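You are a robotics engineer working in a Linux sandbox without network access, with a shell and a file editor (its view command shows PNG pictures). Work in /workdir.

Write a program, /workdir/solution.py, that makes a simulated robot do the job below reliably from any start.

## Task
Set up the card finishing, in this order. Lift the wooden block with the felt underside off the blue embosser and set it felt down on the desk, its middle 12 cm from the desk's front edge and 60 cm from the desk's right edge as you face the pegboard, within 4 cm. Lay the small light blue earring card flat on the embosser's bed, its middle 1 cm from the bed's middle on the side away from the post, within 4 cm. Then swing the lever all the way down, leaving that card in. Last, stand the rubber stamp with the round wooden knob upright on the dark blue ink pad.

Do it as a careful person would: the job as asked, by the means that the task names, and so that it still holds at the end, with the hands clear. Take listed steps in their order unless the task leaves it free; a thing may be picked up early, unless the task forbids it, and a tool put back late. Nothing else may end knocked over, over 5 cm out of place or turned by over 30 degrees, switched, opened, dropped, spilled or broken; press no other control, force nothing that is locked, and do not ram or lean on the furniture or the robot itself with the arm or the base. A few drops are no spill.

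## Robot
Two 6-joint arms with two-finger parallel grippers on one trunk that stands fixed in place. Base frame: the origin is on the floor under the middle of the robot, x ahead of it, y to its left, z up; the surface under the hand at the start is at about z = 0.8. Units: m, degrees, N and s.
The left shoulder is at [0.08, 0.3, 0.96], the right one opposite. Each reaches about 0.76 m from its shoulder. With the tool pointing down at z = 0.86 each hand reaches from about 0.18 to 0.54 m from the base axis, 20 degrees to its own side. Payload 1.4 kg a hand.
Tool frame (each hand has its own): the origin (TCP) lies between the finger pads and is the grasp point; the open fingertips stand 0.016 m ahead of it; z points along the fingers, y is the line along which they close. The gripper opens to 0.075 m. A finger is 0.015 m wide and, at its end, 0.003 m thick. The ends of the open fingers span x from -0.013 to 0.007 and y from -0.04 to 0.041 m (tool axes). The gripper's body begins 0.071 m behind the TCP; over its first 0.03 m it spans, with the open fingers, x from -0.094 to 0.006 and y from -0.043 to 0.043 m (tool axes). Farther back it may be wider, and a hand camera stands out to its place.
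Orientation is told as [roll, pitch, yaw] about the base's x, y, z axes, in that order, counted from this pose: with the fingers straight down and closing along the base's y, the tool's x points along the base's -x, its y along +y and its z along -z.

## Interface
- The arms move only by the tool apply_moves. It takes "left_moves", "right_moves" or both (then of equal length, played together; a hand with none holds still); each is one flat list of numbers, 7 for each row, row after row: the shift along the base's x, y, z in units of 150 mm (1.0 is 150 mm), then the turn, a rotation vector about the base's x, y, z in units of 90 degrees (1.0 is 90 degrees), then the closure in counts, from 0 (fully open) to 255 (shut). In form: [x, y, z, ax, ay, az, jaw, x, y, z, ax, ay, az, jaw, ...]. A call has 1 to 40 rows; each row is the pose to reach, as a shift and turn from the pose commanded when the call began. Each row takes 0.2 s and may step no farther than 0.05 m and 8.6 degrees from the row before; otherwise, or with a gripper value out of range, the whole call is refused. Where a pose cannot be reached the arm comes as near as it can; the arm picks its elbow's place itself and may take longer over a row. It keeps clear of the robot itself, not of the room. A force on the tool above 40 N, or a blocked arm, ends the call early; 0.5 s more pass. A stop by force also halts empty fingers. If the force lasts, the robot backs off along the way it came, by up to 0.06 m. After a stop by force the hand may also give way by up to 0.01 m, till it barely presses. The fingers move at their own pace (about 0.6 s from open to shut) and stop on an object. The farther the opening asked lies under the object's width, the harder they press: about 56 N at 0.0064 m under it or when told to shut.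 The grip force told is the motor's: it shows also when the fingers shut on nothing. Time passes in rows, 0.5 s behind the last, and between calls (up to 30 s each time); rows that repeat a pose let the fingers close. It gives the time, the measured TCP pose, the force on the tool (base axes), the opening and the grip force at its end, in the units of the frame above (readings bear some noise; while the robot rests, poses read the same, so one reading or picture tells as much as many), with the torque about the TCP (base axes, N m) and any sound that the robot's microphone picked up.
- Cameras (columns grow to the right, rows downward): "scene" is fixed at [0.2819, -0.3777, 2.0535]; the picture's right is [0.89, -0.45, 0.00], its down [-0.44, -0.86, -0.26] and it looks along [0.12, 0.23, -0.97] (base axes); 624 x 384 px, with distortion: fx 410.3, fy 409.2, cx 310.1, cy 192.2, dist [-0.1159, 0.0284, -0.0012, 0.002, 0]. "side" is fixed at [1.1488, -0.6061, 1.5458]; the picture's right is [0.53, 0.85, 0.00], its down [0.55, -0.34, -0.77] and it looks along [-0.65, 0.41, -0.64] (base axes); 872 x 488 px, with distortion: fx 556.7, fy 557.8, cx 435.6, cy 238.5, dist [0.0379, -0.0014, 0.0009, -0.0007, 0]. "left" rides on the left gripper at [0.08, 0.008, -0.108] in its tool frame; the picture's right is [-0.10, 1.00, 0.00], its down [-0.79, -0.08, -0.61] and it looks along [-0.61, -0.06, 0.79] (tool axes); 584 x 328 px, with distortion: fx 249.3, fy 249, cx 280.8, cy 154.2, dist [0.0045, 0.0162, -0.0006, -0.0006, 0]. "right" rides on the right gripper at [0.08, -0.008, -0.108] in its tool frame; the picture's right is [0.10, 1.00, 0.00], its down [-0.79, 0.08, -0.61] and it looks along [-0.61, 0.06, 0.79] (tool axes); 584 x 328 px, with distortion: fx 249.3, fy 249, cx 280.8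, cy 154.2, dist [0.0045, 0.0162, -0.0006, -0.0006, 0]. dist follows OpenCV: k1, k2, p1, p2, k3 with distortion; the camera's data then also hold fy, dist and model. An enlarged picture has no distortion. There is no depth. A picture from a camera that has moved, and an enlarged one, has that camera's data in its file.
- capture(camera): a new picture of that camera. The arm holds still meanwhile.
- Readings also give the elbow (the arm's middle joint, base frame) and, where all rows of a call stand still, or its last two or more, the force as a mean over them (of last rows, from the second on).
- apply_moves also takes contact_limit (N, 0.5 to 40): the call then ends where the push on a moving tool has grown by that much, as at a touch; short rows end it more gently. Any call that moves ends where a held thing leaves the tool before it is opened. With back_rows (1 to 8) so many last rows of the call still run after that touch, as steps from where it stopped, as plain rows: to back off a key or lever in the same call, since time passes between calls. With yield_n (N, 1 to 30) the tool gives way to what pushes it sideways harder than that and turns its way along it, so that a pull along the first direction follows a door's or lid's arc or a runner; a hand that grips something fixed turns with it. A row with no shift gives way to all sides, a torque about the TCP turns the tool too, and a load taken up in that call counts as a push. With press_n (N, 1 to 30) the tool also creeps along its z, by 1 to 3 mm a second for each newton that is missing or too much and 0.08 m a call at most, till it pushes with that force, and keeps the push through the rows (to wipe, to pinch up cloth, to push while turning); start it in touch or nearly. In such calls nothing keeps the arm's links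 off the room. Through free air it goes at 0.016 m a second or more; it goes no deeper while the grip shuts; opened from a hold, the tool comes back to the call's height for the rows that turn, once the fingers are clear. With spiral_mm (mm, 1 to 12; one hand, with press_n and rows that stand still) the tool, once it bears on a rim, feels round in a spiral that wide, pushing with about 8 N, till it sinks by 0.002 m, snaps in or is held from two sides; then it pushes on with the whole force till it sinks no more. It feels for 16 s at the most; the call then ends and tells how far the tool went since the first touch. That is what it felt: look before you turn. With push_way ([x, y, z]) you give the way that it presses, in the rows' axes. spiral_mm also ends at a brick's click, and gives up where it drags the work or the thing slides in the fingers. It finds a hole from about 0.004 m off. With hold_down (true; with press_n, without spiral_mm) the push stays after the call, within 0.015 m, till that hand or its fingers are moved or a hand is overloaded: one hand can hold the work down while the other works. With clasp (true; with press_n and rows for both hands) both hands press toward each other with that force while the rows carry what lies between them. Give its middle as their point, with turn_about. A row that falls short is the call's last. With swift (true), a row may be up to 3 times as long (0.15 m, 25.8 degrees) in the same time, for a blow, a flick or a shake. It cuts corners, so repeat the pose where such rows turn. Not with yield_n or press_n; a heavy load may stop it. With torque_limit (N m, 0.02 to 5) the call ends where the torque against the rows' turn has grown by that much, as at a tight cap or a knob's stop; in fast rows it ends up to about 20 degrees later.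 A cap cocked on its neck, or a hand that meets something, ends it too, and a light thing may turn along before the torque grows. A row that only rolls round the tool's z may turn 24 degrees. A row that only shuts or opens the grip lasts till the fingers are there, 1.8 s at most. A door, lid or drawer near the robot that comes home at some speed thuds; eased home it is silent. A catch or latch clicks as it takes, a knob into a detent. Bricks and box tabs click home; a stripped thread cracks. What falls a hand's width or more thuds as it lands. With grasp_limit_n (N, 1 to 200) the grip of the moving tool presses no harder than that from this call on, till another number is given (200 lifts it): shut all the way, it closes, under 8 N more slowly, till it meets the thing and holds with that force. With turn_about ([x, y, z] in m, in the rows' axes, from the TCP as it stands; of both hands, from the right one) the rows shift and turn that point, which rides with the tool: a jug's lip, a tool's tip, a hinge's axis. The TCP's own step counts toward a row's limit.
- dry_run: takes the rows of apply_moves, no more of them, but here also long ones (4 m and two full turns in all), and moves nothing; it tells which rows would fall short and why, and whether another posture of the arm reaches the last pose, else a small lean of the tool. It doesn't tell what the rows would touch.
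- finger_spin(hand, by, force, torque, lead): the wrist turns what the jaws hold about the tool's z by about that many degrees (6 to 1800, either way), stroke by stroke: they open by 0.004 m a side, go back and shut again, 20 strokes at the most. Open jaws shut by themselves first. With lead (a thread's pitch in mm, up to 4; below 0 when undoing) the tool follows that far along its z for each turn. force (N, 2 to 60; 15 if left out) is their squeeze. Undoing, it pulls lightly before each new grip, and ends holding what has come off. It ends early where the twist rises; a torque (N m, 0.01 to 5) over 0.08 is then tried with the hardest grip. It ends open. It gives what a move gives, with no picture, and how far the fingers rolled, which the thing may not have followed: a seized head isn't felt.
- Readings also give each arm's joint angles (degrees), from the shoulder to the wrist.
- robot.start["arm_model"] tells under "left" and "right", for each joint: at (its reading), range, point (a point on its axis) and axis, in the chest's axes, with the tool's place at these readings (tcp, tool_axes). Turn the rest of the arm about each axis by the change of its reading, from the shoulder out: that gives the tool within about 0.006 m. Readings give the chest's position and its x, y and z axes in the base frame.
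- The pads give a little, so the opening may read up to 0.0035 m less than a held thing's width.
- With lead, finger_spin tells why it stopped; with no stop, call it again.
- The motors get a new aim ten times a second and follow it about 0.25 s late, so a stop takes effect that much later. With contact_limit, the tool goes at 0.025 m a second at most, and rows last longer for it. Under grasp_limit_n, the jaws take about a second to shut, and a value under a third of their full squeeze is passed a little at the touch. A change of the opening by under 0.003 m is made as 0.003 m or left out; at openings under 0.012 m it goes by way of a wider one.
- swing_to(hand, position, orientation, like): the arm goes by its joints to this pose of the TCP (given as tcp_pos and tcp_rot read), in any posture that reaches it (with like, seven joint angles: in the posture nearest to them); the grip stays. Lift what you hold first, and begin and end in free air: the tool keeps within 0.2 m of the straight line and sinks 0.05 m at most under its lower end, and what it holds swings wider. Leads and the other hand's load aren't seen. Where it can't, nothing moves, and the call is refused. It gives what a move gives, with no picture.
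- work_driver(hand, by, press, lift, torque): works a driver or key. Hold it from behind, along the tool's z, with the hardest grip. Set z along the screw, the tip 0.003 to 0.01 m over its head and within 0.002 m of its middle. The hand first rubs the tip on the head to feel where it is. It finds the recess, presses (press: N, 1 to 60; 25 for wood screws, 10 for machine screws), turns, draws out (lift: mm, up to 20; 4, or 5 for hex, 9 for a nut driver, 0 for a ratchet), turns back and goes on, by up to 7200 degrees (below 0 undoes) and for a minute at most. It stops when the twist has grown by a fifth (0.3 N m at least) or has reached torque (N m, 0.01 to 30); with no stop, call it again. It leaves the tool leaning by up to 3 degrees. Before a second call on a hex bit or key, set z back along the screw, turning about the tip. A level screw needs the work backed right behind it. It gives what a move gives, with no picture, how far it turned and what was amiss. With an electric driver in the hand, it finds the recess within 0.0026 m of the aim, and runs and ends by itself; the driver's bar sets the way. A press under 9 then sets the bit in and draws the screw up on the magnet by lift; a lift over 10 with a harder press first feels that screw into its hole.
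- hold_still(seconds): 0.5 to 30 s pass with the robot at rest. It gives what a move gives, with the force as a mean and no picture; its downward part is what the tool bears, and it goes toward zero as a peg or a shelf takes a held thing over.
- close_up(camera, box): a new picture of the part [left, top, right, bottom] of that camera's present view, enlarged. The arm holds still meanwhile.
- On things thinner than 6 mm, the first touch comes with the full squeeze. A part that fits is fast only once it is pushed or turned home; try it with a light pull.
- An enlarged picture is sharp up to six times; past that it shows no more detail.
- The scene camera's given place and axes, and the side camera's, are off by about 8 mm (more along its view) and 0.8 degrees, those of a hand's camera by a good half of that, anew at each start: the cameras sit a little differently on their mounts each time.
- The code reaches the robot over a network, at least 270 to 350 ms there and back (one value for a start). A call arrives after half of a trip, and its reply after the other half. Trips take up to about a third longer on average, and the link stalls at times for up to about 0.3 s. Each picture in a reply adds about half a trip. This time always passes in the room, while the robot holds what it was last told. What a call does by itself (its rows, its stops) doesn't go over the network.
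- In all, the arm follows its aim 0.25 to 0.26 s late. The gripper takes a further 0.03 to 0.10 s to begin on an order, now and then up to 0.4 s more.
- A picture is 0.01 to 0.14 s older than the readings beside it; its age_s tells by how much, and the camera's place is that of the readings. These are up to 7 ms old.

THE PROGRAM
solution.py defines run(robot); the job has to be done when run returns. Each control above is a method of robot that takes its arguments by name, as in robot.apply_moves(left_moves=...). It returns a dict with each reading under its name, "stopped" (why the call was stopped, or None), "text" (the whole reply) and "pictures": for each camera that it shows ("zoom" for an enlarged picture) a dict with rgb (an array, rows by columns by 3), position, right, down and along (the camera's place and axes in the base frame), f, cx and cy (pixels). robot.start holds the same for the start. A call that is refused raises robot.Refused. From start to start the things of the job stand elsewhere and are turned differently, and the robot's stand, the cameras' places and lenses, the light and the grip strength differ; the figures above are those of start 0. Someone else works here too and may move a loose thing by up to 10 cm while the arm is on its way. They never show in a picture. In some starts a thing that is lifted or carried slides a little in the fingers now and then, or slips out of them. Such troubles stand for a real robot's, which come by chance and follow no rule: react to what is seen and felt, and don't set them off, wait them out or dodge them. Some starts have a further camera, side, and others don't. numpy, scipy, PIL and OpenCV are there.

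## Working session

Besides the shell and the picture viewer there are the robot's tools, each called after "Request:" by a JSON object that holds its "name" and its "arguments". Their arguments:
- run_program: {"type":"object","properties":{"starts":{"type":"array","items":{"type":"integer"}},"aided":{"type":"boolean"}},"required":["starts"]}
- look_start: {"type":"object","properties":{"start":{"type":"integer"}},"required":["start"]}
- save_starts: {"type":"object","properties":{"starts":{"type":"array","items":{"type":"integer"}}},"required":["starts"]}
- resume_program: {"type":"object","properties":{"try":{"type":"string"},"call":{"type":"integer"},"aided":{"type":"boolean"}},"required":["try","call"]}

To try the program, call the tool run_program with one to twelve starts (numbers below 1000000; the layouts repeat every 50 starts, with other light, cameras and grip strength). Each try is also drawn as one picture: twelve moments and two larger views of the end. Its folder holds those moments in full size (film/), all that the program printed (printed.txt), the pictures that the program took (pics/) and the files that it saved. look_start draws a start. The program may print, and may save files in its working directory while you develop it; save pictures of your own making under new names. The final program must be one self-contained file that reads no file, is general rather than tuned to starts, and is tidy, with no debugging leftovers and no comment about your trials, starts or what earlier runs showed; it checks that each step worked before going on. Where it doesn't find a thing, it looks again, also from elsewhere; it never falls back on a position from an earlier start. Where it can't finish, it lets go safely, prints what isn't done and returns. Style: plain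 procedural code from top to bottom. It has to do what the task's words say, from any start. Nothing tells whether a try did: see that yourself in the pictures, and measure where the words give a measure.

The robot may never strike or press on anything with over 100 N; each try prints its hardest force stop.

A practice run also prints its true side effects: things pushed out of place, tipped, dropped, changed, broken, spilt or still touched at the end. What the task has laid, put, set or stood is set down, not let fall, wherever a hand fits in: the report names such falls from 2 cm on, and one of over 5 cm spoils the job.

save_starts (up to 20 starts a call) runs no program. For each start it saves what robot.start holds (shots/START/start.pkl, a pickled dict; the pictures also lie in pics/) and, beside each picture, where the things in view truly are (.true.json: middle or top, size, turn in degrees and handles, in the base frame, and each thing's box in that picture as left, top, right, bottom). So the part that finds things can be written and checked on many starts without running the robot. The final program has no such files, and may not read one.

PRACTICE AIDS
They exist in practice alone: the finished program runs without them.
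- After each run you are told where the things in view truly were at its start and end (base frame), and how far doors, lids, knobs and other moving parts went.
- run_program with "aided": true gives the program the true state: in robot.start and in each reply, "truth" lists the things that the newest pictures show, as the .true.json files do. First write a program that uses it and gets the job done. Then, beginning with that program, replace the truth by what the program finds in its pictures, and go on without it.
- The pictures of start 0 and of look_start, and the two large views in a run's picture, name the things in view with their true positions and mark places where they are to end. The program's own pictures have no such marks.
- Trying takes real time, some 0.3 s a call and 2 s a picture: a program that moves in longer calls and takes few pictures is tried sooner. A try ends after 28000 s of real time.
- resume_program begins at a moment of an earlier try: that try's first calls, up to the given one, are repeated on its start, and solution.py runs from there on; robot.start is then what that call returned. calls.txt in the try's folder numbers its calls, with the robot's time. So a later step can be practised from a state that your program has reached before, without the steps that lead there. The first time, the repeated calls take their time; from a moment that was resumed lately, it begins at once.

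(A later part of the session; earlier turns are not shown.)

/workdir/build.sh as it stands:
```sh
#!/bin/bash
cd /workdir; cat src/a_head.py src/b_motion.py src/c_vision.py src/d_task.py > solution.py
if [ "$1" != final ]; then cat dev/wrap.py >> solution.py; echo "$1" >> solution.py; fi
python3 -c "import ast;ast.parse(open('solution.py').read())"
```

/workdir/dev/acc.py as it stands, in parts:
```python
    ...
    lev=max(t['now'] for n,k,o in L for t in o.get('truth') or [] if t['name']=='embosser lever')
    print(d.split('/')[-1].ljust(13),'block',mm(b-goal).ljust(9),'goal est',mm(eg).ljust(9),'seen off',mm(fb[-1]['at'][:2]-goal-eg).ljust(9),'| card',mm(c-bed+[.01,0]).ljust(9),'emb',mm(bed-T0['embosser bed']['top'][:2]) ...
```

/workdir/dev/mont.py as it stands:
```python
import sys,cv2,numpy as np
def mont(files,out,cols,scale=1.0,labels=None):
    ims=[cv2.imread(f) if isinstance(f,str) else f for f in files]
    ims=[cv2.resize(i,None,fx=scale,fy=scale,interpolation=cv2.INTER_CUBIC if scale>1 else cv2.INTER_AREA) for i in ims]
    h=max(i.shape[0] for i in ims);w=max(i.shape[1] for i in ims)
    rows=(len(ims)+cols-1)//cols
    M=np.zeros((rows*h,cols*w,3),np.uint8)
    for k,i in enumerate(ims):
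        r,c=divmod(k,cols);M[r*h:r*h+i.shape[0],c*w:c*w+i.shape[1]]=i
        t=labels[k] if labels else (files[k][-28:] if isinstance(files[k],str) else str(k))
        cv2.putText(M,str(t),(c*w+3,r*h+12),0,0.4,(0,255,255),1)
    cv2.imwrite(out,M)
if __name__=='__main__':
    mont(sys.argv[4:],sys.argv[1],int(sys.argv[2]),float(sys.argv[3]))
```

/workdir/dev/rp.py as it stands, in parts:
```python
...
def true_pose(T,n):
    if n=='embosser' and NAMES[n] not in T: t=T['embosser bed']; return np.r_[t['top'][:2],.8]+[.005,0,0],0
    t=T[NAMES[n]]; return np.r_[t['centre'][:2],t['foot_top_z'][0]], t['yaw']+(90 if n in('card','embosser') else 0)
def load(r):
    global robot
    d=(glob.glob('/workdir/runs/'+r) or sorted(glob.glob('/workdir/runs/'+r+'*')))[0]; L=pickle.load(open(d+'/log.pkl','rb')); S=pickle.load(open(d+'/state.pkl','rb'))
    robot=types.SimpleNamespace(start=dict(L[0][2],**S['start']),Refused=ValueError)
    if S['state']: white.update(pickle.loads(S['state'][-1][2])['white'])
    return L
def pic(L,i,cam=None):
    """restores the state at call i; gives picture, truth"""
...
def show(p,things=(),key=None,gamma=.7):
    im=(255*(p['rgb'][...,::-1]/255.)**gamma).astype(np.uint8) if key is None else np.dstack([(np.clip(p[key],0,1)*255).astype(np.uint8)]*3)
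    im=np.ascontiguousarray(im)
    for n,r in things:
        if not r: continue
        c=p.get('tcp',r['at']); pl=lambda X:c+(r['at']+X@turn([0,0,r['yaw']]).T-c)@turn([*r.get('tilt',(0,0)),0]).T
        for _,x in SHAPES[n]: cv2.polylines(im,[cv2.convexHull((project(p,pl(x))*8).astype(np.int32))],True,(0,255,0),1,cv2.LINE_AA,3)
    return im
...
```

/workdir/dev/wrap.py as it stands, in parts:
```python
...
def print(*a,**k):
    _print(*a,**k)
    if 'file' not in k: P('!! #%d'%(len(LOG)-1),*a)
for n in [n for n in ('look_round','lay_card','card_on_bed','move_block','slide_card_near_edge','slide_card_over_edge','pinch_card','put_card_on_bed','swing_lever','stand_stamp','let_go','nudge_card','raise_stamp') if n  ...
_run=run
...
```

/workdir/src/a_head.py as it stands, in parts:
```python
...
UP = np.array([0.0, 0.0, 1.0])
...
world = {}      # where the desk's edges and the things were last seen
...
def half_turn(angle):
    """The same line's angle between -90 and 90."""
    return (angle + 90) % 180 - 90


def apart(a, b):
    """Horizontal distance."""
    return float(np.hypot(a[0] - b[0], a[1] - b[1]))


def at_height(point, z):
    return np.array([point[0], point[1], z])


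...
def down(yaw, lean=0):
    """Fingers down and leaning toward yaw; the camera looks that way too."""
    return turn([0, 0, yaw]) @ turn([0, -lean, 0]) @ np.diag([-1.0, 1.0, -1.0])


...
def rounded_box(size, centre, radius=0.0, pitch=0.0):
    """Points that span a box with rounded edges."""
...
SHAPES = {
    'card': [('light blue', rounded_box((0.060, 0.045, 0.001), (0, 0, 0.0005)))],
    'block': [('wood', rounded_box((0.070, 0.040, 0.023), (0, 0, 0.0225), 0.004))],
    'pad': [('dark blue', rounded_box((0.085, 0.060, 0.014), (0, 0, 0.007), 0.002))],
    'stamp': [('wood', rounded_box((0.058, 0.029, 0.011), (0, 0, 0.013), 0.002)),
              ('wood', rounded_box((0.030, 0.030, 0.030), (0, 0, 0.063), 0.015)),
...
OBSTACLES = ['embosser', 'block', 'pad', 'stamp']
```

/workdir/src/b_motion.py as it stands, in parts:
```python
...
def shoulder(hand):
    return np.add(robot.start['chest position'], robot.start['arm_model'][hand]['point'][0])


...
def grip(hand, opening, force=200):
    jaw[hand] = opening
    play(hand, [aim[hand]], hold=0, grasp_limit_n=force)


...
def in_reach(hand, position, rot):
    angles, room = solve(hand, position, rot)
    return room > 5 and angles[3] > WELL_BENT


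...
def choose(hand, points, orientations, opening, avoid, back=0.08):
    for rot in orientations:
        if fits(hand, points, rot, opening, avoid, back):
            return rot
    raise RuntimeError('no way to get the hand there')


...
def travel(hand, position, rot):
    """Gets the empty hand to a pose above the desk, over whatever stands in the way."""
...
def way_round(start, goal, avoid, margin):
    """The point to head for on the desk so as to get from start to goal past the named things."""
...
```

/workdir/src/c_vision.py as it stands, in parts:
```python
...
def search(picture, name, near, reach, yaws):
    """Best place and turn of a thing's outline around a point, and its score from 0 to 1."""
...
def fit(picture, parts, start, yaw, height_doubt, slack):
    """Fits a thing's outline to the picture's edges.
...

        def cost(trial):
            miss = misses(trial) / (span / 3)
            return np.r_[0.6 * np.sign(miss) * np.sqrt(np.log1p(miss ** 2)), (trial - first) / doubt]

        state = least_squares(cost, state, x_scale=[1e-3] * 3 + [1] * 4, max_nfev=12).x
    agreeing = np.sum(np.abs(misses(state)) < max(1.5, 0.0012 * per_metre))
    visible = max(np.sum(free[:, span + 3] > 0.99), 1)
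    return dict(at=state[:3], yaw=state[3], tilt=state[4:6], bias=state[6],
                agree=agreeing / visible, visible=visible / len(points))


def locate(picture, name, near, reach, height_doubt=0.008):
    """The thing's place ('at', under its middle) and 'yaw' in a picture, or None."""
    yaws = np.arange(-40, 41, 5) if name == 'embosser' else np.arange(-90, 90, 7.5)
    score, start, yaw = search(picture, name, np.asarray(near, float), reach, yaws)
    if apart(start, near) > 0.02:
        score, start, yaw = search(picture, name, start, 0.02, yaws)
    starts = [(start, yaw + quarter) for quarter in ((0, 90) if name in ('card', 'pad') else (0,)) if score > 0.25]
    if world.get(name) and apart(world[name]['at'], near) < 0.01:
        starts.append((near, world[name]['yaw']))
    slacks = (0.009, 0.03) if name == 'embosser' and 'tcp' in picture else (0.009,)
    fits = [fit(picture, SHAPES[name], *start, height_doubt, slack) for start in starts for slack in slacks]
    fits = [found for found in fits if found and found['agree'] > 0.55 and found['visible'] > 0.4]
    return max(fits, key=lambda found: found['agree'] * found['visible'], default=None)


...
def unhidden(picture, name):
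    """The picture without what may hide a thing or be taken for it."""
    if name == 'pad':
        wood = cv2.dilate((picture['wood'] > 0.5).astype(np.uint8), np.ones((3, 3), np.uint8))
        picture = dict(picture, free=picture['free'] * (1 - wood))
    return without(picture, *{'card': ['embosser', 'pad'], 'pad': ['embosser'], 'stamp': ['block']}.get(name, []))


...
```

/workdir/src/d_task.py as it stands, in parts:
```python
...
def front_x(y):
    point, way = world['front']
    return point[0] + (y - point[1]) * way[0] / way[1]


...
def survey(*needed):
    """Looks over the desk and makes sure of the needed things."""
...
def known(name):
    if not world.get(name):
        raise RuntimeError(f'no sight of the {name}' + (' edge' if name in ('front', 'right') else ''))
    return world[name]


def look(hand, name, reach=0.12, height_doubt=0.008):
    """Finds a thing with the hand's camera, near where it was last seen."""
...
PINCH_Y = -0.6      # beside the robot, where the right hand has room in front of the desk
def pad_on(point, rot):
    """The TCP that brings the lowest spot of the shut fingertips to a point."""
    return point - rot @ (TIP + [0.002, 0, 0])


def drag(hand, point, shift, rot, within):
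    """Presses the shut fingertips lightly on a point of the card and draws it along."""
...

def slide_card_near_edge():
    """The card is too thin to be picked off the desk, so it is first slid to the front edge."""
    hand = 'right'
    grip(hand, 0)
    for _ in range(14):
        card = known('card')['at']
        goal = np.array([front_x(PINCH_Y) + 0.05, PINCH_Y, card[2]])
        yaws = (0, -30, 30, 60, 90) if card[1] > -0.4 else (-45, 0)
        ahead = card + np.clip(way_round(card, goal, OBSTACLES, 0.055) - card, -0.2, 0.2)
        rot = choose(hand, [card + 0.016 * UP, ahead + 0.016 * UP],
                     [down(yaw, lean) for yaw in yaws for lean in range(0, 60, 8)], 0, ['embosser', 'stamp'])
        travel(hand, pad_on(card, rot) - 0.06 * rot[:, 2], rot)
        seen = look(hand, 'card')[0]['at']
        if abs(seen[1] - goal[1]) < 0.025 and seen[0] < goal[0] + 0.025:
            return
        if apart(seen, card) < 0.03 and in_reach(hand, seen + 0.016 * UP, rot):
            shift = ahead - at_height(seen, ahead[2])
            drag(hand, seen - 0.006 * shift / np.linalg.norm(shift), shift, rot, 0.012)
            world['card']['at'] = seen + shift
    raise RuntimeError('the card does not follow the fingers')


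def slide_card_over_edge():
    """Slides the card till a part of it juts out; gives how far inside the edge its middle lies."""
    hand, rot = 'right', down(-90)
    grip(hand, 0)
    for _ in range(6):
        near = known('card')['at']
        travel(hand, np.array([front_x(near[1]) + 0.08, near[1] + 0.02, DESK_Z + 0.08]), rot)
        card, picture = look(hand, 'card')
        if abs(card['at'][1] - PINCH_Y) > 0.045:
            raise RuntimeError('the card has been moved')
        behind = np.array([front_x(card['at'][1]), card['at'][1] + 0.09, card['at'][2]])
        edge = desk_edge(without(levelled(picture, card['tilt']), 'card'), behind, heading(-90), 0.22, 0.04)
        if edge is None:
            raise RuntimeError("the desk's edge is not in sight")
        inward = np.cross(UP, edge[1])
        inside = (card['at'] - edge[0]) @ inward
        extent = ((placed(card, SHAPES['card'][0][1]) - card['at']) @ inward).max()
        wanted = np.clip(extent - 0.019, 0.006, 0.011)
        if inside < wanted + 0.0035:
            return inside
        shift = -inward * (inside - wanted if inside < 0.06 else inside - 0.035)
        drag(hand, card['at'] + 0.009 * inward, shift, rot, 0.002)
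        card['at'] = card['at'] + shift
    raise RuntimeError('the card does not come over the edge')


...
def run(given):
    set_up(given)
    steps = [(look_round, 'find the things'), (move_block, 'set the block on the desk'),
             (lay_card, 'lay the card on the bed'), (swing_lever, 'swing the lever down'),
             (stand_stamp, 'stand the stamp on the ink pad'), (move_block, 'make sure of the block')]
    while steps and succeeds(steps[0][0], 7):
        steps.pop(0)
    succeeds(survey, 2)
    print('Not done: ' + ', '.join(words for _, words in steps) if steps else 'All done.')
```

View /workdir/dev/m1.png

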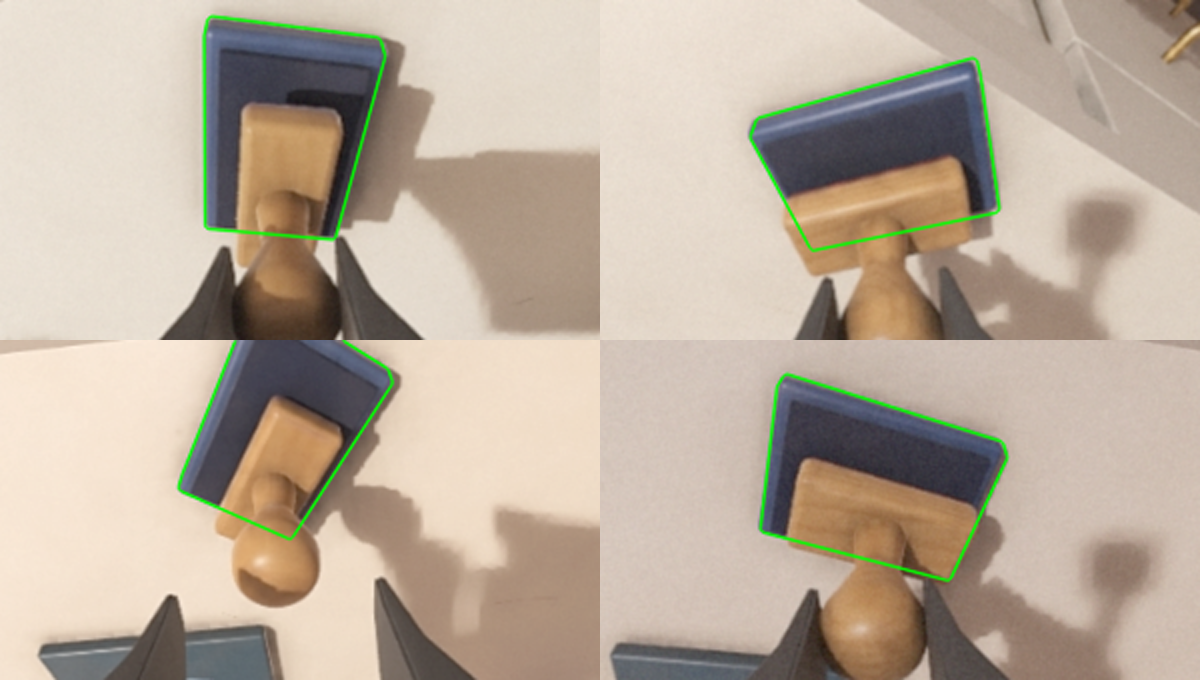

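```bash
cd /workdir; sed -i "s/'t %.0f'%L\[-1\]\[2\]\['clock'\]/'t %.0f'%[o['clock'] for n,k,o in L if 'clock' in o][-1]/" dev/acc.py; python3 dev/acc.py 031 033 037 2>&1 | tail -30
cat > dev/q2.py <<'E'
exec(open('/workdir/dev/rp.py').read())
from multiprocessing import Pool
def job(d):
    L=load(d); out=[]
    for i,(n,k,o) in enumerate(L):
        f={a:b for a,b,_ in k.get('found',[])}
        if k.get('camera')=='left' and f.get('pad') and f.get('stamp'):
            p,T=pic(L,i); row=[]
            es=f['stamp']['at']-true_pose(T,'stamp')[0]
            for size,r in V:
                SHAPES['pad']=[('dark blue',rounded_box(size,(0,0,size[2]/2),r))]
                g=fit(unhidden(p,'pad'),SHAPES['pad'],f['pad']['at'],f['pad']['yaw'],.008,.009)
                row.append(np.r_[(g['at']-true_pose(T,'pad')[0]-es)*1e3,g['tilt']-f['stamp']['tilt'],g['agree'],g['bias']] if g else np.full(7,np.nan))
            out.append(row)
    return out
V=[((.085,.06,.014),.002),((.085,.06,.014),.004),((.085,.06,.014),.006),((.085,.06,.012),.004),((.083,.058,.014),.004),((.082,.057,.013),.003),((.08,.056,.013),.003)]
R=np.array(sum(Pool(8).map(job,[d.split('/')[-1] for d in glob.glob('runs/03[137]*')]),[]))
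print(R.shape)
for v,m,s in zip(V,np.nanmedian(R,0),np.nanstd(R,0)): print(v,m.round(2),s.round(1))
E
python3 dev/q2.py; nproc
```

```text
031_start1    block [-3 10]   goal est [-6 13]   seen off [210 -223] | card [-122 -147] emb [0 0]    lev -0.0 | stamp [-181 -151] dyaw -56 z 839 t 203
031_start11   block [-2 -21]  goal est [-3 -18]  seen off [6 -6]    | card [-3 -2]   emb [-13 -9] lev 45.0 | stamp [-8 9]    dyaw -2 z 854 t 605
031_start2    block [-3 -3]   goal est [-3 -1]   seen off [-4 -4]   | card [-4 -1]   emb [0 0]    lev 43.7 | stamp [3 11]    dyaw 1 z 854 t 563
031_start21   block [2 2]     goal est [-2 -2]   seen off [5 1]     | card [4 4]     emb [0 0]    lev 43.9 | stamp [2 3]     dyaw -3 z 854 t 423
031_start3    block [75 -66]  goal est [-20 -5]  seen off [96 -57]  | card [-298 -548] emb [0 0]    lev -0.0 | stamp [-63 -70] dyaw -77 z 839 t 876
031_start39   block [-7 5]    goal est [-3 4]    seen off [-7 9]    | card [7 -1]    emb [0 0]    lev 43.1 | stamp [-8 3]    dyaw 3 z 854 t 458
031_start4    block [95 -50]  goal est [-1 12]   seen off [101 -53] | card [-219 -502] emb [35 17]  lev -0.0 | stamp [-269 147] dyaw -72 z 839 t 906
031_start5    block [8 2]     goal est [5 -1]    seen off [15 6]    | card [10 0]    emb [0 0]    lev 43.7 | stamp [4 -2]    dyaw 0 z 854 t 627
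033_start1    block [-8 9]    goal est [-6 13]   seen off [-10 7]   | card [1 2]     emb [19 15]  lev 43.5 | stamp [-13 2]   dyaw -1 z 854 t 584
033_start11   block [-3 -22]  goal est [-2 -18]  seen off [-0 -10]  | card [-4 -4]   emb [0 0]    lev 43.8 | stamp [-10 2]   dyaw -2 z 854 t 429
033_start16   block [-9 12]   goal est [-4 14]   seen off [-10 7]   | card [-9 4]    emb [0 0]    lev 43.9 | stamp [9 -4]    dyaw 2 z 854 t 415
033_start3    block [-23 -8]  goal est [-21 -5]  seen off [1 -4]    | card [5 -1]    emb [0 0]    lev 43.6 | stamp [-9 -5]   dyaw -3 z 854 t 493
033_start4    block [-1 9]    goal est [-2 12]   seen off [6 6]     | card [7 -2]    emb [0 0]    lev 43.4 | stamp [0 5]     dyaw 1 z 854 t 453
033_start6    block [89 -60]  goal est [-4 2]    seen off [88 -54]  | card [-644 -838] emb [0 0]    lev -0.0 | stamp [197 119] dyaw 50 z 839 t 897
033_start7    block [-6 1]    goal est [-3 2]    seen off [-7 1]    | card [4 -1]    emb [0 0]    lev 43.8 | stamp [-11 8]   dyaw 0 z 854 t 567
033_start9    block [-7 -22]  goal est [-1 -19]  seen off [-7 -9]   | card [2 0]     emb [0 0]    lev 43.6 | stamp [-10 -2]  dyaw -5 z 854 t 638
037_start0    block [7 7]     goal est [3 11]    seen off [13 -8]   | card [4 -2]    emb [0 0]    lev 43.8 | stamp [-11 -3]  dyaw 0 z 854 t 633
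037_start1    block [-10 8]   goal est [-6 13]   seen off [-11 5]   | card [-2 2]    emb [0 0]    lev 43.9 | stamp [-14 2]   dyaw -1 z 854 t 608
037_start25   block [14 16]   goal est [12 7]    seen off [4 17]    | card [6 4]     emb [18 9]   lev 43.3 | stamp [10 1]    dyaw -1 z 854 t 482
037_start26   block [-6 5]    goal est [-5 4]    seen off [0 13]    | card [-3 4]    emb [0 0]    lev 43.7 | stamp [11 -0]   dyaw 1 z 854 t 480
037_start29   block [-5 13]   goal est [-0 14]   seen off [-8 1]    | card [-0 2]    emb [0 0]    lev 43.8 | stamp [2 7]     dyaw 0 z 854 t 557
037_start32   block [1 7]     goal est [1 -2]    seen off [7 17]    | card [-3 3]    emb [0 0]    lev 45.0 | stamp [-13 -3]  dyaw -4 z 854 t 447
037_start35   block [-6 1]    goal est [-1 3]    seen off [-16 6]   | card [-7 0]    emb [0 0]    lev 43.8 | stamp [7 11]    dyaw -2 z 854 t 557
037_start8    block [-28 0]   goal est [-7 5]    seen off [-23 5]   | card [-7 1]    emb [0 0]    lev 43.8 | stamp [7 -1]    dyaw -1 z 854 t 431
(50, 7, 7)
((0.085, 0.06, 0.014), 0.002) [  7.73  -1.44 -10.6    0.22   1.28   0.95  -0.04] [5.5 5.  3.9 2.2 2.9 0.1 0.1]
((0.085, 0.06, 0.014), 0.004) [ 6.77 -1.06 -8.39  0.03  1.26  0.95 -0.01] [5.  4.5 3.8 2.2 2.7 0.1 0.1]
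((0.085, 0.06, 0.014), 0.006) [ 5.83 -0.86 -5.9  -0.15  1.03  0.94  0.03] [4.5 3.5 3.8 2.1 2.6 0.1 0.1]
((0.085, 0.06, 0.012), 0.004) [ 6.27 -1.18 -6.53 -0.    0.98  0.96  0.04] [4.5 3.9 3.8 2.2 2.6 0.1 0.1]
((0.083, 0.058, 0.014), 0.004) [ 4.8  -0.55 -4.22  0.16  1.47  0.95  0.1 ] [4.6 3.4 4.  2.2 2.6 0.1 0.1]
((0.082, 0.057, 0.013), 0.003) [ 4.   -0.47 -1.68  0.18  1.18  0.96  0.18] [4.4 3.5 4.1 2.4 2.6 0.1 0.1]
((0.08, 0.056, 0.013), 0.003) [ 2.23 -0.79  1.38  0.13  0.91  0.96  0.22] [4.1 3.2 4.  2.3 2.6 0.1 0.1]
2
```

```bash
cd /workdir; sed -i "s/rounded_box((0.085, 0.060, 0.014), (0, 0, 0.007), 0.002)/rounded_box((0.081, 0.057, 0.013), (0, 0, 0.0065), 0.003)/" src/a_head.py; cat dev/moved.py; python3 dev/moved.py 037 | cut -c1-200
```

```text
# when things moved, by the truth
import sys,glob,pickle,numpy as np
for d in sorted(glob.glob('/workdir/runs/%s*'%sys.argv[1])):
    L=pickle.load(open(d+'/log.pkl','rb')); last={}; out=[]
    for i,(c,k,o) in enumerate(L):
        for t in o.get('truth') or []:
            if t['name'] in ('earring card','felt wiping block','ink pad','rubber stamp','card embosser'):
                p=np.array(t['centre']); n=t['name']
                near=min(np.linalg.norm(np.array(o[h+'_tcp_pos'])-p) for h in ('left','right')) if 'left_tcp_pos' in o else 1
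                if n in last and np.linalg.norm(p-last[n][1])>.02 and near>.09 and last[n][2]>.09: out.append('%s #%d-%d t=%.0f %s->%s'%(n,last[n][0],i,o['clock'],last[n][1][:2],p[:2]))
                last[n]=(i,p,near)
    print(d.split('/')[-1],out)
037_start0 []
037_start1 []
037_start25 []
037_start26 []
037_start29 []
037_start32 []
037_start35 []
037_start8 []
```

```bash
cd /workdir; cat > dev/trk.py <<'E'
# when one thing moved (>2 mm or 3 deg), with the step that ran
import sys,glob,pickle,numpy as np
d=glob.glob('/workdir/runs/%s'%sys.argv[1])[0]; L=pickle.load(open(d+'/log.pkl','rb')); S=pickle.load(open(d+'/state.pkl','rb'))['state']; last=None
for i,(c,k,o) in enumerate(L):
    for t in o.get('truth') or []:
        if sys.argv[2] in t['name'] and 'centre' in t and 'yaw' in t:
            p=np.array(t['centre'])
            if last and (np.linalg.norm(p-last[1])>.002 or abs(t['yaw']-last[2])>3): print('#%d-%d'%(last[0],i),[s[0] for s in S if s[1]<i][-1],p,t['yaw'],t['tilt'],'R',o.get('right_tcp_pos'))
            last=(i,p,t['yaw'])
E
python3 dev/trk.py 037_start8 block | tail -4; python3 dev/trk.py 037_start35 block | tail -4; sed -n '/== lay_card/,/== swing_lever/p' runs/037_start35/log.txt | grep -vE "scene sees" | cut -c1-130 | head -48
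```

```text
#30-31 move_block [ 0.447 -0.3    0.856] -90.0 2 R [0.4497, -0.3014, 0.857]
#31-32 move_block [ 0.448 -0.3    0.842] -91.0 2 R [0.4502, -0.3008, 0.843]
#32-33 move_block [ 0.448 -0.3    0.818] -90.0 2 R [0.4505, -0.301, 0.8177]
#60-61 slide_card_near_edge [ 0.432 -0.3    0.817] -102.0 0 R [0.4391, -0.3987, 0.8125]
#108-109 move_block [ 0.438 -0.201  0.855] -109.0 4 R [0.4403, -0.2023, 0.8573]
#109-110 move_block [ 0.451 -0.2    0.852] -109.0 5 R [0.4532, -0.2017, 0.8532]
#110-111 move_block [ 0.451 -0.2    0.841] -109.0 4 R [0.4527, -0.2016, 0.8431]
#111-112 move_block [ 0.452 -0.199  0.818] -109.0 4 R [0.454, -0.2006, 0.8188]
== lay_card #42 t=109
== slide_card_near_edge #43 t=109
 #44 grip 0.000 -> 0.0 40.7 
 #46 travel right [555 -104 866] err [-1 -1 4] q [ 24  43   0  73  34 102  20]
 #47 right sees card [606 -103 801] y19 tilt -1 -1 a1.00 v1.00 err [1 7 1] yaw 3
 #48 move [603 -99 824] err [0 -0 -1] 0 * 
#53 STOPPED stopped in row 2 (right hand): the arm was blocked (hand on something outside); the commanded pose is now the measured
!! #55 lay_card: stopped in row 2 (right hand): the arm was blocked (hand on something outside); the commanded pose is now the mea
== let_go #55 t=144
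 #57 grip 0.075 -> 0.075 0.1 
== lay_card #59 t=149
 #61 travel right [112 -595 1000] err [1 1 -1] q [-80   6   0  93  71  90   0]
== slide_card_near_edge #62 t=156
 #63 grip 0.000 -> 0.0 41.0 
 #65 travel right [546 -189 874] err [1 0 6] q [13 50  0 56 58 93 12]
 #66 right sees card [578 -191 800] y30 tilt -0 -1 a0.98 v0.91 err [1 4 -0] yaw 3
 #67 move [580 -186 824] err [2 -0 1] 1 * 
 #74 drag [582 -186 800] [-194 -198 0] card[410 -377 800] y-74 t0
 #76 travel right [387 -389 876] err [-2 0 1] q [-14  26   0  96  58  90 -14]
 #77 right sees card [410 -377 798] y20 tilt -1 -1 a1.00 v0.73 err [-0 -0 -2] yaw 4
 #78 move [413 -371 822] err [1 1 -1] 0 * 
 #84 drag [411 -371 798] [-25 -212 0] card[388 -551 800] y-78 t0
 #86 travel right [386 -590 874] err [2 1 3] q [-42  52   0  54  74  90   3]
 #87 right sees card [382 -560 801] y16 tilt -1 -0 a1.00 v1.00 err [-6 -9 1] yaw 4
 #88 move [383 -555 825] err [0 1 -2] 1 * 
 #93 drag [382 -554 801] [2 -40 0] card[393 -573 800] y-79 t0
 #95 travel right [386 -601 877] err [3 1 3] q [-43  54   0  48  77  90   3]
 #96 right sees card [387 -581 802] y15 tilt -1 -0 a0.97 v1.00 err [-6 -8 2] yaw 4
== move_block #96 t=232
 #99 travel right [112 -595 1000] err [0 1 -1] q [-80   7   0  92  72  90   0]
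 #101 grip 0.065 -> 0.0647 0.0 block[443 -203 817] y-109 t0
 #103 travel right [409 -251 884] err [0 -3 4] q [ -6  11   0 119  34  48 -68]
 #104 right sees block [445 -198 797] y74 tilt 1 -3 a0.98 v1.00 err [2 5 -3] yaw 3
 #105 move [434 -236 858] err [0 0 -0] 0  
 #106 right sees block [443 -198 798] y74 tilt 1 -5 a1.00 v1.00 err [0 5 -2] yaw 3
 #107 move [442 -202 825] err [-2 0 -3] 1 * 
 #108 grip 0.000 -> 0.0395 26.4 block[438 -201 819] y-109 t4
 #109 move [440 -202 858] err [1 -0 -1] 0 * block[438 -201 855] y-109 t4
 #110 move [455 -201 858] err [-2 -0 -5] 1  block[451 -200 852] y-109 t5
 #111 move [455 -201 846] err [-2 -0 -3] 1 * block[451 -200 841] y-109 t4
 #112 move [455 -201 812] err [-1 1 7] 0  block[452 -199 818] y-109 t4
 #114 grip 0.065 -> 0.0644 0.0 block[454 -199 817] y-109 t0
 #118 travel right [112 -595 1000] err [2 -1 -3] q [-80   7   0  92  71  90   0]
== slide_card_over_edge #119 t=290
 #120 grip 0.000 -> 0.0 44.6 
 #122 travel right [415 -548 880] err [-2 -3 4] q [-40  45   0  64  71  90  50]
 #123 right sees card [391 -579 801] y15 tilt -1 -1 a1.00 v0.78 err [-2 -6 1] yaw 4
 #125 move [400 -580 825] err [2 -3 1] 1 * 
```

```bash
cd /workdir; cat dev/raw.py; python3 dev/raw.py 037_start35 48 55 right | cut -c1-220; python3 dev/trk.py 037_start35 block | sed -n 5,9p; grep -n "^5[0-5]" runs/037_start35/calls.txt | cut -c1-200; echo; python3 dev/raw.py 037_start8 57 63 right | cut -c1-220; python3 dev/trk.py 037_start8 earring | head -8
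```

```text
import pickle,numpy as np,sys
L=pickle.load(open('runs/%s/log.pkl'%sys.argv[1],'rb')); h=sys.argv[4] if len(sys.argv)>4 else 'right'
def mm(v): return '['+' '.join('%.0f'%(x*1e3) for x in v)+']'
for i in range(int(sys.argv[2]),int(sys.argv[3])+1):
    c,k,o=L[i]
    if h+'_tcp_pos' not in o: print(i,c); continue
    rows=np.array(k.get(h+'_moves',[])).reshape(-1,7); T={t['name']:t for t in o.get('truth') or []}; t=T.get('embosser lever',{})
    print(i,c[:5],k.get('hand',''),len(rows),mm(rows[-1,:3]*.15) if len(rows) else '',mm(k['position']) if 'position' in k else '','->',mm(o[h+'_tcp_pos']),np.round(o[h+'_tcp_rot']),'q3 %.0f'%o[h+'_joint angles'][3],'F',np.round(o[h+'_contact_force']),t.get('now'),mm(t.get('pivot',[0,0])[:2]),(o.get('stopped') or '')[:20])
48 apply  12 [48 4 -47]  -> [604 -99 823] [  0. -32.   0.] q3 55 F [-7. -3. -1.] -0.0 [616 50] 
49 apply  8 [0 0 0]  -> [604 -99 820] [  0. -32.   0.] q3 55 F [0. 0. 6.] -0.0 [616 50] 
50 apply  32 [-212 -201 0]  -> [455 -278 816] [  6. -46.  -0.] q3 139 F [5. 6. 5.] -0.0 [616 50] 
51 apply  6 [-46 -16 0]  -> [418 -305 816] [  3. -48.   1.] q3 149 F [6. 4. 5.] -0.0 [616 50] 
52 apply  3 [-20 3 0]  -> [400 -310 816] [  1. -49.   1.] q3 154 F [7. 1. 5.] -0.0 [616 50] 
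53 apply  2 [-8 7 0]  -> [402 -308 823] [ -0. -52.   2.] q3 156 F [ 2. -0.  2.] -0.0 [616 50] stopped in row 2 (ri
54 apply  6 [0 0 70]  -> [392 -308 881] [ -0. -49.   1.] q3 149 F [-0. -0. -3.] -0.0 [616 50] 
55 swing right 0  [392 -308 881] -> [392 -308 881] [ -0. -49.   1.] q3 149 F [ 1. -0. -1.] -0.0 [616 50] 
#35-36 move_block [ 0.458 -0.199  0.817] -89.0 0 R [0.4607, -0.1997, 0.8239]
#49-50 slide_card_near_edge [ 0.443 -0.203  0.817] -109.0 0 R [0.4548, -0.278, 0.8165]
#107-108 move_block [ 0.438 -0.201  0.819] -109.0 4 R [0.4398, -0.2021, 0.8198]
#108-109 move_block [ 0.438 -0.201  0.855] -109.0 4 R [0.4403, -0.2023, 0.8573]
#109-110 move_block [ 0.451 -0.2    0.852] -109.0 5 R [0.4532, -0.2017, 0.8532]
50:50 135.6 s apply_moves
51:51 137.6 s apply_moves
52:52 139.0 s apply_moves
53:53 140.8 s apply_moves
54:54 142.8 s apply_moves
55:55 143.9 s swing_to

57 capture
58 apply  11 [5 11 -55]  -> [564 -200 817] [  0. -23.  -0.] q3 72 F [-3. -1.  1.] -0.0 [616 -50] 
59 apply  5 [6 1 6]  -> [568 -199 819] [ -0. -24.  -0.] q3 72 F [-3. -1.  0.] -0.0 [616 -50] 
60 apply  8 [0 0 0]  -> [574 -198 816] [  0. -25.  -0.] q3 72 F [ 0. -1.  5.] -0.0 [616 -50] 
61 apply  30 [-180 -206 0]  -> [439 -399 812] [  1. -35.   1.] q3 127 F [4. 2. 8.] -0.0 [616 -50] 
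62 apply  4 [-33 -4 0]  -> [410 -414 812] [ -2. -36.   2.] q3 134 F [5. 1. 7.] -0.0 [616 -50] 
63 apply  2 [-13 7 0]  -> [398 -412 812] [ -3. -36.   2.] q3 138 F [ 6. -1.  5.] -0.0 [616 -50] 
#50-51 slide_card_near_edge [ 0.567 -0.205  0.8  ] -139.0 0 R [0.5876, -0.2046, 0.8159]
#60-61 slide_card_near_edge [ 0.457 -0.385  0.8  ] -155.0 0 R [0.4391, -0.3987, 0.8125]
#61-62 slide_card_near_edge [ 0.431 -0.4    0.8  ] -156.0 0 R [0.4103, -0.4135, 0.8124]
#62-63 slide_card_near_edge [ 0.42 -0.4   0.8 ] -157.0 0 R [0.3983, -0.4123, 0.8124]
#74-75 slide_card_near_edge [ 0.385 -0.568  0.8  ] -165.0 0 R [0.3852, -0.5806, 0.8178]
#75-76 slide_card_near_edge [ 0.384 -0.576  0.8  ] -166.0 0 R [0.384, -0.5892, 0.8182]
#92-93 slide_card_over_edge [ 0.374 -0.579  0.8  ] -165.0 0 R [0.3763, -0.5791, 0.8169]
#93-94 slide_card_over_edge [ 0.362 -0.58   0.8  ] -166.0 0 R [0.363, -0.5804, 0.8168]
```

```bash
cd /workdir; sed -n '/== lay_card/,/== move_block/p' runs/037_start8/log.txt | grep -vE "scene sees" | cut -c1-130 | head -16; for s in 25 29; do echo; sed -n '/== lay_card/,/== swing_lever/p' runs/037_start$s/log.txt | grep -B9 -A3 '^!!' | cut -c1-130; done
```

```text
== lay_card #42 t=108
== slide_card_near_edge #43 t=108
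 #44 grip 0.000 -> 0.0 25.6 
 #46 travel right [398 -195 870] err [1 -1 3] q [ 18  11   0 118  28  97  17]
 #47 right sees card [433 -197 796] y-48 tilt -2 1 a0.98 v1.00 err [1 3 -4] yaw 4
 #49 move [423 -197 820] err [2 0 0] 0 * 
 #54 drag [427 -197 796] [155 -13 0] card[567 -205 800] y-139 t0
 #56 travel right [559 -210 866] err [-1 0 -5] q [11 44  0 70 42 94 10]
 #57 right sees card [568 -204 797] y-45 tilt -2 0 a1.00 v1.00 err [1 1 -3] yaw 4
 #59 move [567 -200 820] err [1 1 -1] 0 * 
 #66 drag [572 -200 797] [-180 -206 0] card[420 -401 800] y-157 t0
 #68 travel right [390 -411 873] err [-0 1 2] q [-22  28   0  93  58  90  23]
 #69 right sees card [417 -399 796] y-63 tilt -1 1 a0.96 v0.84 err [-3 2 -4] yaw 4
 #71 travel right [419 -399 872] err [-1 -2 2] q [-14  34   0  84  61  90 -14]
 #72 right sees card [420 -400 797] y-63 tilt -1 1 a1.00 v0.92 err [0 1 -3] yaw 4
 #73 move [423 -394 821] err [-1 2 -2] 0 * 

 #73 right sees card [402 -588 801] y-55 tilt -3 -3 a0.95 v0.91 err [3 -15 1] yaw -5
== move_block #73 t=170
 #76 travel right [112 -596 1000] err [0 1 -2] q [-80   7   0  92  71  90   0]
 #77 scene sees block NONE
== slide_card_over_edge #77 t=178
 #78 grip 0.000 -> 0.0 34.2 
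 #80 travel right [432 -546 880] err [-0 -1 5] q [-38  48   0  57  73  90  52]
 #81 right sees card [374 -604 782] y37 tilt 4 -11 a0.75 v0.98 err [-25 -31 -18] yaw 87
 #85 move [383 -607 806] err [5 4 10] 2 * 
!! #88 lay_card: the fingertips did not land on the card
== let_go #88 t=202
 #90 grip 0.075 -> 0.0749 0.0 
== lay_card #93 t=209

 #42 scene sees block NONE
== slide_card_near_edge #42 t=107
 #43 grip 0.000 -> 0.0 40.9 
 #45 travel right [369 -143 870] err [1 0 3] q [ 29  10   0 119  29 101  27]
 #46 right sees card [399 -145 797] y-21 tilt 1 1 a1.00 v1.00 err [1 1 -3] yaw -0
 #48 move [388 -145 820] err [-0 1 0] 0 * 
 #53 drag [393 -145 797] [186 -5 0] card[452 -109 800] y70 t0
 #55 travel right [555 -150 867] err [-2 2 -7] q [18 48  0 65 46 97 17]
 #56 right sees card NONE
!! #56 lay_card: no sight of the card
== let_go #56 t=140
 #58 grip 0.075 -> 0.0749 0.0 
== lay_card #61 t=148
```

```bash
cd /workdir; python3 - <<'E'
p='src/d_task.py'; s=open(p).read()
old=s[s.index("def slide_card_near_edge"):s.index("def slide_card_over_edge")]
new='''def slide_card_near_edge():
    """The card is too thin to be picked off the desk, so it is first slid to the front edge."""
    hand = 'right'
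    grip(hand, 0)
    for _ in range(14):
        card = known('card')['at']
        goal = np.array([front_x(PINCH_Y) + 0.05, PINCH_Y, card[2]])
        leg = way_round(card, goal, OBSTACLES, 0.055) - card
        longest = 0.08 if apart(card, shoulder(hand)) > 0.53 else 0.25      # far out, the hand has to lean low
        ahead = card + leg * longest / max(np.linalg.norm(leg), longest)
        stations = np.linspace(card, ahead, 4) + 0.016 * UP
        yaws = (0, -30, 30, 60, 90) if card[1] > -0.4 else (-45, 0)
        orientations = [down(yaw, lean) for yaw in yaws for lean in range(0, 50, 8)]
        try:
            rot = choose(hand, stations, orientations, 0, OBSTACLES)
        except RuntimeError:
            rot = choose(hand, stations[[0, -1]], orientations, 0, ['embosser', 'stamp'])
        travel(hand, pad_on(card, rot) - 0.06 * rot[:, 2], rot)
        seen = look(hand, 'card')[0]['at']
        if abs(seen[1] - goal[1]) < 0.025 and seen[0] < goal[0] + 0.025:
            return
        if apart(seen, card) < 0.03 and in_reach(hand, seen + 0.016 * UP, rot):
            shift = ahead - at_height(seen, ahead[2])
            drag(hand, seen - 0.006 * shift / np.linalg.norm(shift), shift, rot, 0.012)
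            world['card']['at'] = seen + shift
    raise RuntimeError('the card does not follow the fingers')


def get_card_ready():
    """Slides the card aside while the desk is still clear of the block."""
    survey('embosser', 'card')
    slide_card_near_edge()


'''
s=s.replace(old,new)
s=s.replace("""    steps = [(look_round, 'find the things'), (move_block, 'set the block on the desk'),
             (lay_card, 'lay the card on the bed'), (swing_lever, 'swing the lever down'),
             (stand_stamp, 'stand the stamp on the ink pad'), (move_block, 'make sure of the block')]""",
"""    steps = [(look_round, 'find the things'), (get_card_ready, "slide the card to the desk's edge"),
             (move_block, 'set the block on the desk'), (lay_card, 'lay the card on the bed'),
             (swing_lever, 'swing the lever down'), (stand_stamp, 'stand the stamp on the ink pad'),
             (move_block, 'make sure of the block')]""")
open(p,'w').write(s)
p='dev/wrap.py'; s=open(p).read()
s=s.replace("('look_round','lay_card'","('look_round','get_card_ready','lay_card'")
open(p,'w').write(s)
E
cat > dev/q1.py <<'E'
exec(open('/workdir/dev/rp.py').read())
L=load('037_start25'); p,T=pic(L,81); f=L[81][1]['found']; print(f, true_pose(T,'card'))
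q=unhidden(p,'card'); near=f[0][2]
sc,st,yaw=search(q,'card',near,.12,np.arange(-90,90,7.5)); print(sc,st,yaw)
sc,st,yaw=search(q,'card',st,.02,np.arange(-90,90,7.5)); print(sc,st,yaw)
for y in (yaw,yaw+90): print(fit(q,SHAPES['card'],st,y,.008,.009))
cv2.imwrite('dev/m1.png',np.hstack([show(p,[(n,r) for n,r,_ in f]),show(p,key='light blue')]))
E
python3 dev/q1.py
```

```text
[('card', {'at': array([ 0.374, -0.604,  0.782]), 'yaw': np.float64(37.283582462960005), 'tilt': array([  4.163, -10.958]), 'bias': np.float64(-0.8346480811166618), 'agree': np.float64(0.746031746031746), 'visible': np.float64(0.984375)}, array([ 0.4  , -0.566,  0.8  ]))] (array([ 0.399, -0.573,  0.8  ]), -50.0)
0.6964433193206787 [ 0.404 -0.586  0.8  ] -60.0
0.6972188353538513 [ 0.404 -0.586  0.8  ] -60.0
{'at': array([ 0.403, -0.585,  0.799]), 'yaw': np.float64(-55.35589644264885), 'tilt': array([-1.278, -1.449]), 'bias': np.float64(-0.08056893454728402), 'agree': np.float64(0.9787234042553191), 'visible': np.float64(0.734375)}
{'at': array([ 0.374, -0.604,  0.782]), 'yaw': np.float64(37.283582462960005), 'tilt': array([  4.163, -10.958]), 'bias': np.float64(-0.8346480811166618), 'agree': np.float64(0.746031746031746), 'visible': np.float64(0.984375)}
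```

View /workdir/dev/m1.png

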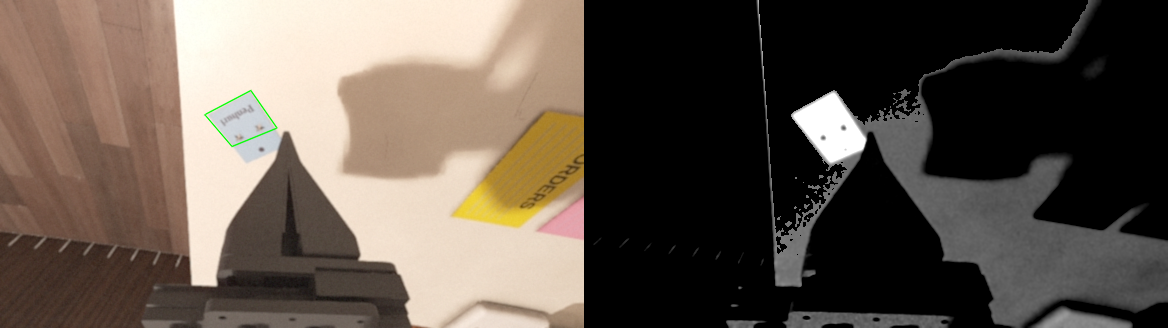

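```bash
cd /workdir; cat > dev/q3.py <<'E'
exec(open('/workdir/dev/rp.py').read())
from multiprocessing import Pool
_fit=fit; C=[]
def fit(*a,**k):
    r=_fit(*a,**k)
    if r: C.append(r)
    return r
def job(d):
    L=load(d); out=[]
    for i,(n,k,o) in enumerate(L):
        if k.get('camera') in('left','right') and k.get('found') and len(k['found'])<4:
            p,T=pic(L,i)
            for name,r,near in k['found']:
                try: t,ty=true_pose(T,name)
                except KeyError: continue
                C.clear(); locate(unhidden(p,name),name,near,.12,.02 if k['tag']=='pinch_card' else .008)
                out.append((d,i,name,k['tag'],[(c['agree'],c['visible'],np.linalg.norm(c['tilt']),apart(c['at'],t),abs(half_turn(c['yaw']-ty)),c['at'][2]-near[2]) for c in C]))
    return out
R=sum(Pool(2).map(job,[d.split('/')[-1] for d in sorted(glob.glob('runs/03[137]*'))]),[])
pickle.dump(R,open('dev/q3.pkl','wb'))
E
time python3 dev/q3.py; cat > dev/q4.py <<'E'
import pickle,numpy as np
R=pickle.load(open('/workdir/dev/q3.pkl','rb')); print(len(R))
for nm,key in dict(av=lambda c:c[0]*c[1],a2v=lambda c:c[0]**2*c[1],a3v=lambda c:c[0]**3*c[1],a=lambda c:c[0]).items():
    bad=[]
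    for d,i,name,tag,C in R:
        C=[c for c in C if c[0]>.55 and c[1]>.4]
        if C:
            c=max(C,key=key)
            if c[4]>15 or c[3]>.03: bad.append((d[:3]+d[9:],i,name,tag[:12],np.round(c,2).tolist(),'alt' if any(x[4]<15 and x[3]<.03 for x in C) else ''))
    print(nm,len(bad))
    if nm in('av','a2v'):
        for b in bad: print('   ',*b)
E
python3 dev/q4.py
```

```text
702
av 4
    0311 69 block move_block [0.92, 0.78, 5.72, 0.47, 6.14, -0.0] 
    0311 81 block move_block [0.82, 0.78, 5.22, 0.47, 3.05, -0.0] 
    03725 81 card slide_card_o [0.75, 0.98, 11.72, 0.04, 87.28, -0.02] alt
    03729 200 pad stand_stamp [0.89, 0.86, 11.14, 0.06, 87.93, -0.01] 
a2v 3
    0311 69 block move_block [0.92, 0.78, 5.72, 0.47, 6.14, -0.0] 
    0311 81 block move_block [0.82, 0.78, 5.22, 0.47, 3.05, -0.0] 
    03729 200 pad stand_stamp [0.89, 0.86, 11.14, 0.06, 87.93, -0.01] 
a3v 3
a 3
real	0m56.264s
user	1m42.280s
sys	0m0.497s
```

```bash
cd /workdir; python3 - <<'E'
p='src/c_vision.py'; s=open(p).read()
s=s.replace("""def locate(picture""","""def best_of(fits):
    return max(fits, key=lambda found: found['agree'] ** 2 * found['visible'], default=None)


def locate(picture""",1)
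s=s.replace("""    fits = [found for found in fits if found and found['agree'] > 0.55 and found['visible'] > 0.4]
    return max(fits, key=lambda found: found['agree'] * found['visible'], default=None)""","""    return best_of(found for found in fits if found and found['agree'] > 0.55 and found['visible'] > 0.4)""")
s=s.replace("""    return max(fits, key=lambda found: found['agree'] * found['visible'], default=None)""","""    return best_of(fits)""")
s=s.replace("tilt=state[4:6], bias=state[6],\n                agree","tilt=state[4:6],\n                agree")
open(p,'w').write(s)
E
cat > dev/q1.py <<'E'
exec(open('/workdir/dev/rp.py').read())
L=load('037_start29'); p,T=pic(L,200); f=L[200][1]['found']; print(f[1], true_pose(T,'pad'))
q=unhidden(p,'pad'); near=f[1][2]
sc,st,yaw=search(q,'pad',near,.12,np.arange(-90,90,7.5)); print(sc,st,yaw)
sc,st,yaw=search(q,'pad',st,.02,np.arange(-90,90,7.5)); print(sc,st,yaw)
F=[fit(q,SHAPES['pad'],st,y,.008,.009) for y in (yaw,yaw+90)]; print(F)
cv2.imwrite('dev/m1.png',np.hstack([show(p,[('pad',r) for r in F]),show(p,key='dark blue')]))
E
python3 dev/q1.py
```

```text
('pad', {'at': array([0.406, 0.023, 0.806]), 'yaw': np.float64(83.18881798821945), 'tilt': array([-5.026,  0.959]), 'bias': np.float64(0.11106039647728808), 'agree': np.float64(0.98), 'visible': np.float64(0.78125)}, array([0.404, 0.049, 0.8  ])) (array([0.402, 0.045, 0.8  ]), -97.0)
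0.5480602383613586 [ 0.418 -0.001  0.8  ] -7.5
0.549098789691925 [ 0.418 -0.003  0.8  ] -7.5
[{'at': array([0.441, 0.003, 0.789]), 'yaw': np.float64(-9.069457564163912), 'tilt': array([-5.324,  9.786]), 'agree': np.float64(0.8909090909090909), 'visible': np.float64(0.859375)}, None]
```

View /workdir/dev/m1.png

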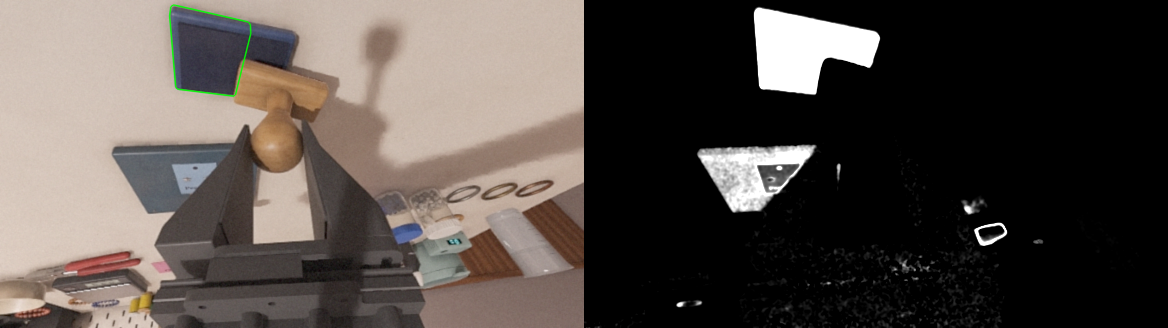

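```bash
cd /workdir; python3 - <<'E'
p='src/c_vision.py'; s=open(p).read()
s=s.replace("""    starts = [(start, yaw + quarter) for quarter in ((0, 90) if name in ('card', 'pad') else (0,)) if score > 0.25]
""","""    starts = [(start, yaw)] if score > 0.25 else []
    if starts and name in ('card', 'pad'):      # nearly square, so a quarter turn may look as good at first
        starts += [(start, yaw + 90), search(picture, name, start, 0.03, yaw + np.arange(75, 106, 7.5))[1:]]
""")
open(p,'w').write(s)
E
python3 dev/q3.py; python3 dev/q4.py | tail -6; cat dev/ed.py | head -30
```

```text
    03729 200 pad stand_stamp [0.89, 0.86, 11.14, 0.06, 87.93, -0.01] alt
a2v 2
    0311 69 block move_block [0.92, 0.78, 5.72, 0.47, 6.14, -0.0] 
    0311 81 block move_block [0.82, 0.78, 5.22, 0.47, 3.05, -0.0] 
a3v 2
a 2
# desk edge in the slide_card_over_edge pictures of all runs, against the truth
import sys; exec(open('/workdir/dev/rp.py').read())
ims=[]; E=[]
for pat in sys.argv[1:]:
  for d in sorted(glob.glob('/workdir/runs/'+pat)):
    r=d.split('/')[-1]; L=load(r)
    for i,(n,k,o) in enumerate(L):
        if k.get('tag')!='slide_card_over_edge' or k.get('camera')!='right' or not k.get('found') or not k['found'][0][1]: continue
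        p,T=pic(L,i); card=locate(unhidden(p,'card'),'card',k['found'][0][2],.12); lp=levelled(p,card)
        e=edge_at_card(p,card) if 'edge_at_card' in globals() else desk_edge(lp, np.array([front_x(card['at'][1]), card['at'][1] + 0.04, card['at'][2]]),heading(-90), 0.2, 0.045)
        tin=T['earring card']['centre'][0]-(T['desk front']['top'][0]-.14)
        ins=(card['at']-e[0])@np.cross(UP,e[1]) if e else np.nan
        E.append((ins-tin)*1e3)
        if not abs(ins-tin)<.0025:
            print(r,i,'true %.0f seen %.1f'%(tin*1e3,ins*1e3),e and e[1].round(3),'front %.0f'%(front_x(card['at'][1])*1e3),'card z %.0f'%(card['at'][2]*1e3),card['tilt'].round(1))
            im=show(p,[('card',card)])
            if e: cv2.polylines(im,[project(lp,e[0]+np.linspace(-.1,.1,9)[:,None]*e[1]).astype(np.int32)],False,(0,0,255),1)
            cv2.putText(im,'%s %d'%(r,i),(5,15),0,.5,(0,255,255)); ims.append(im)
print(len(E),np.round(E,1))
ims=ims[:4]+[np.zeros_like(ims[0])]*(len(ims[:4])%2) if ims else []
if ims: cv2.imwrite('dev/m1.png',np.vstack([np.hstack(ims[j:j+2]) for j in range(0,len(ims),2)]))
```

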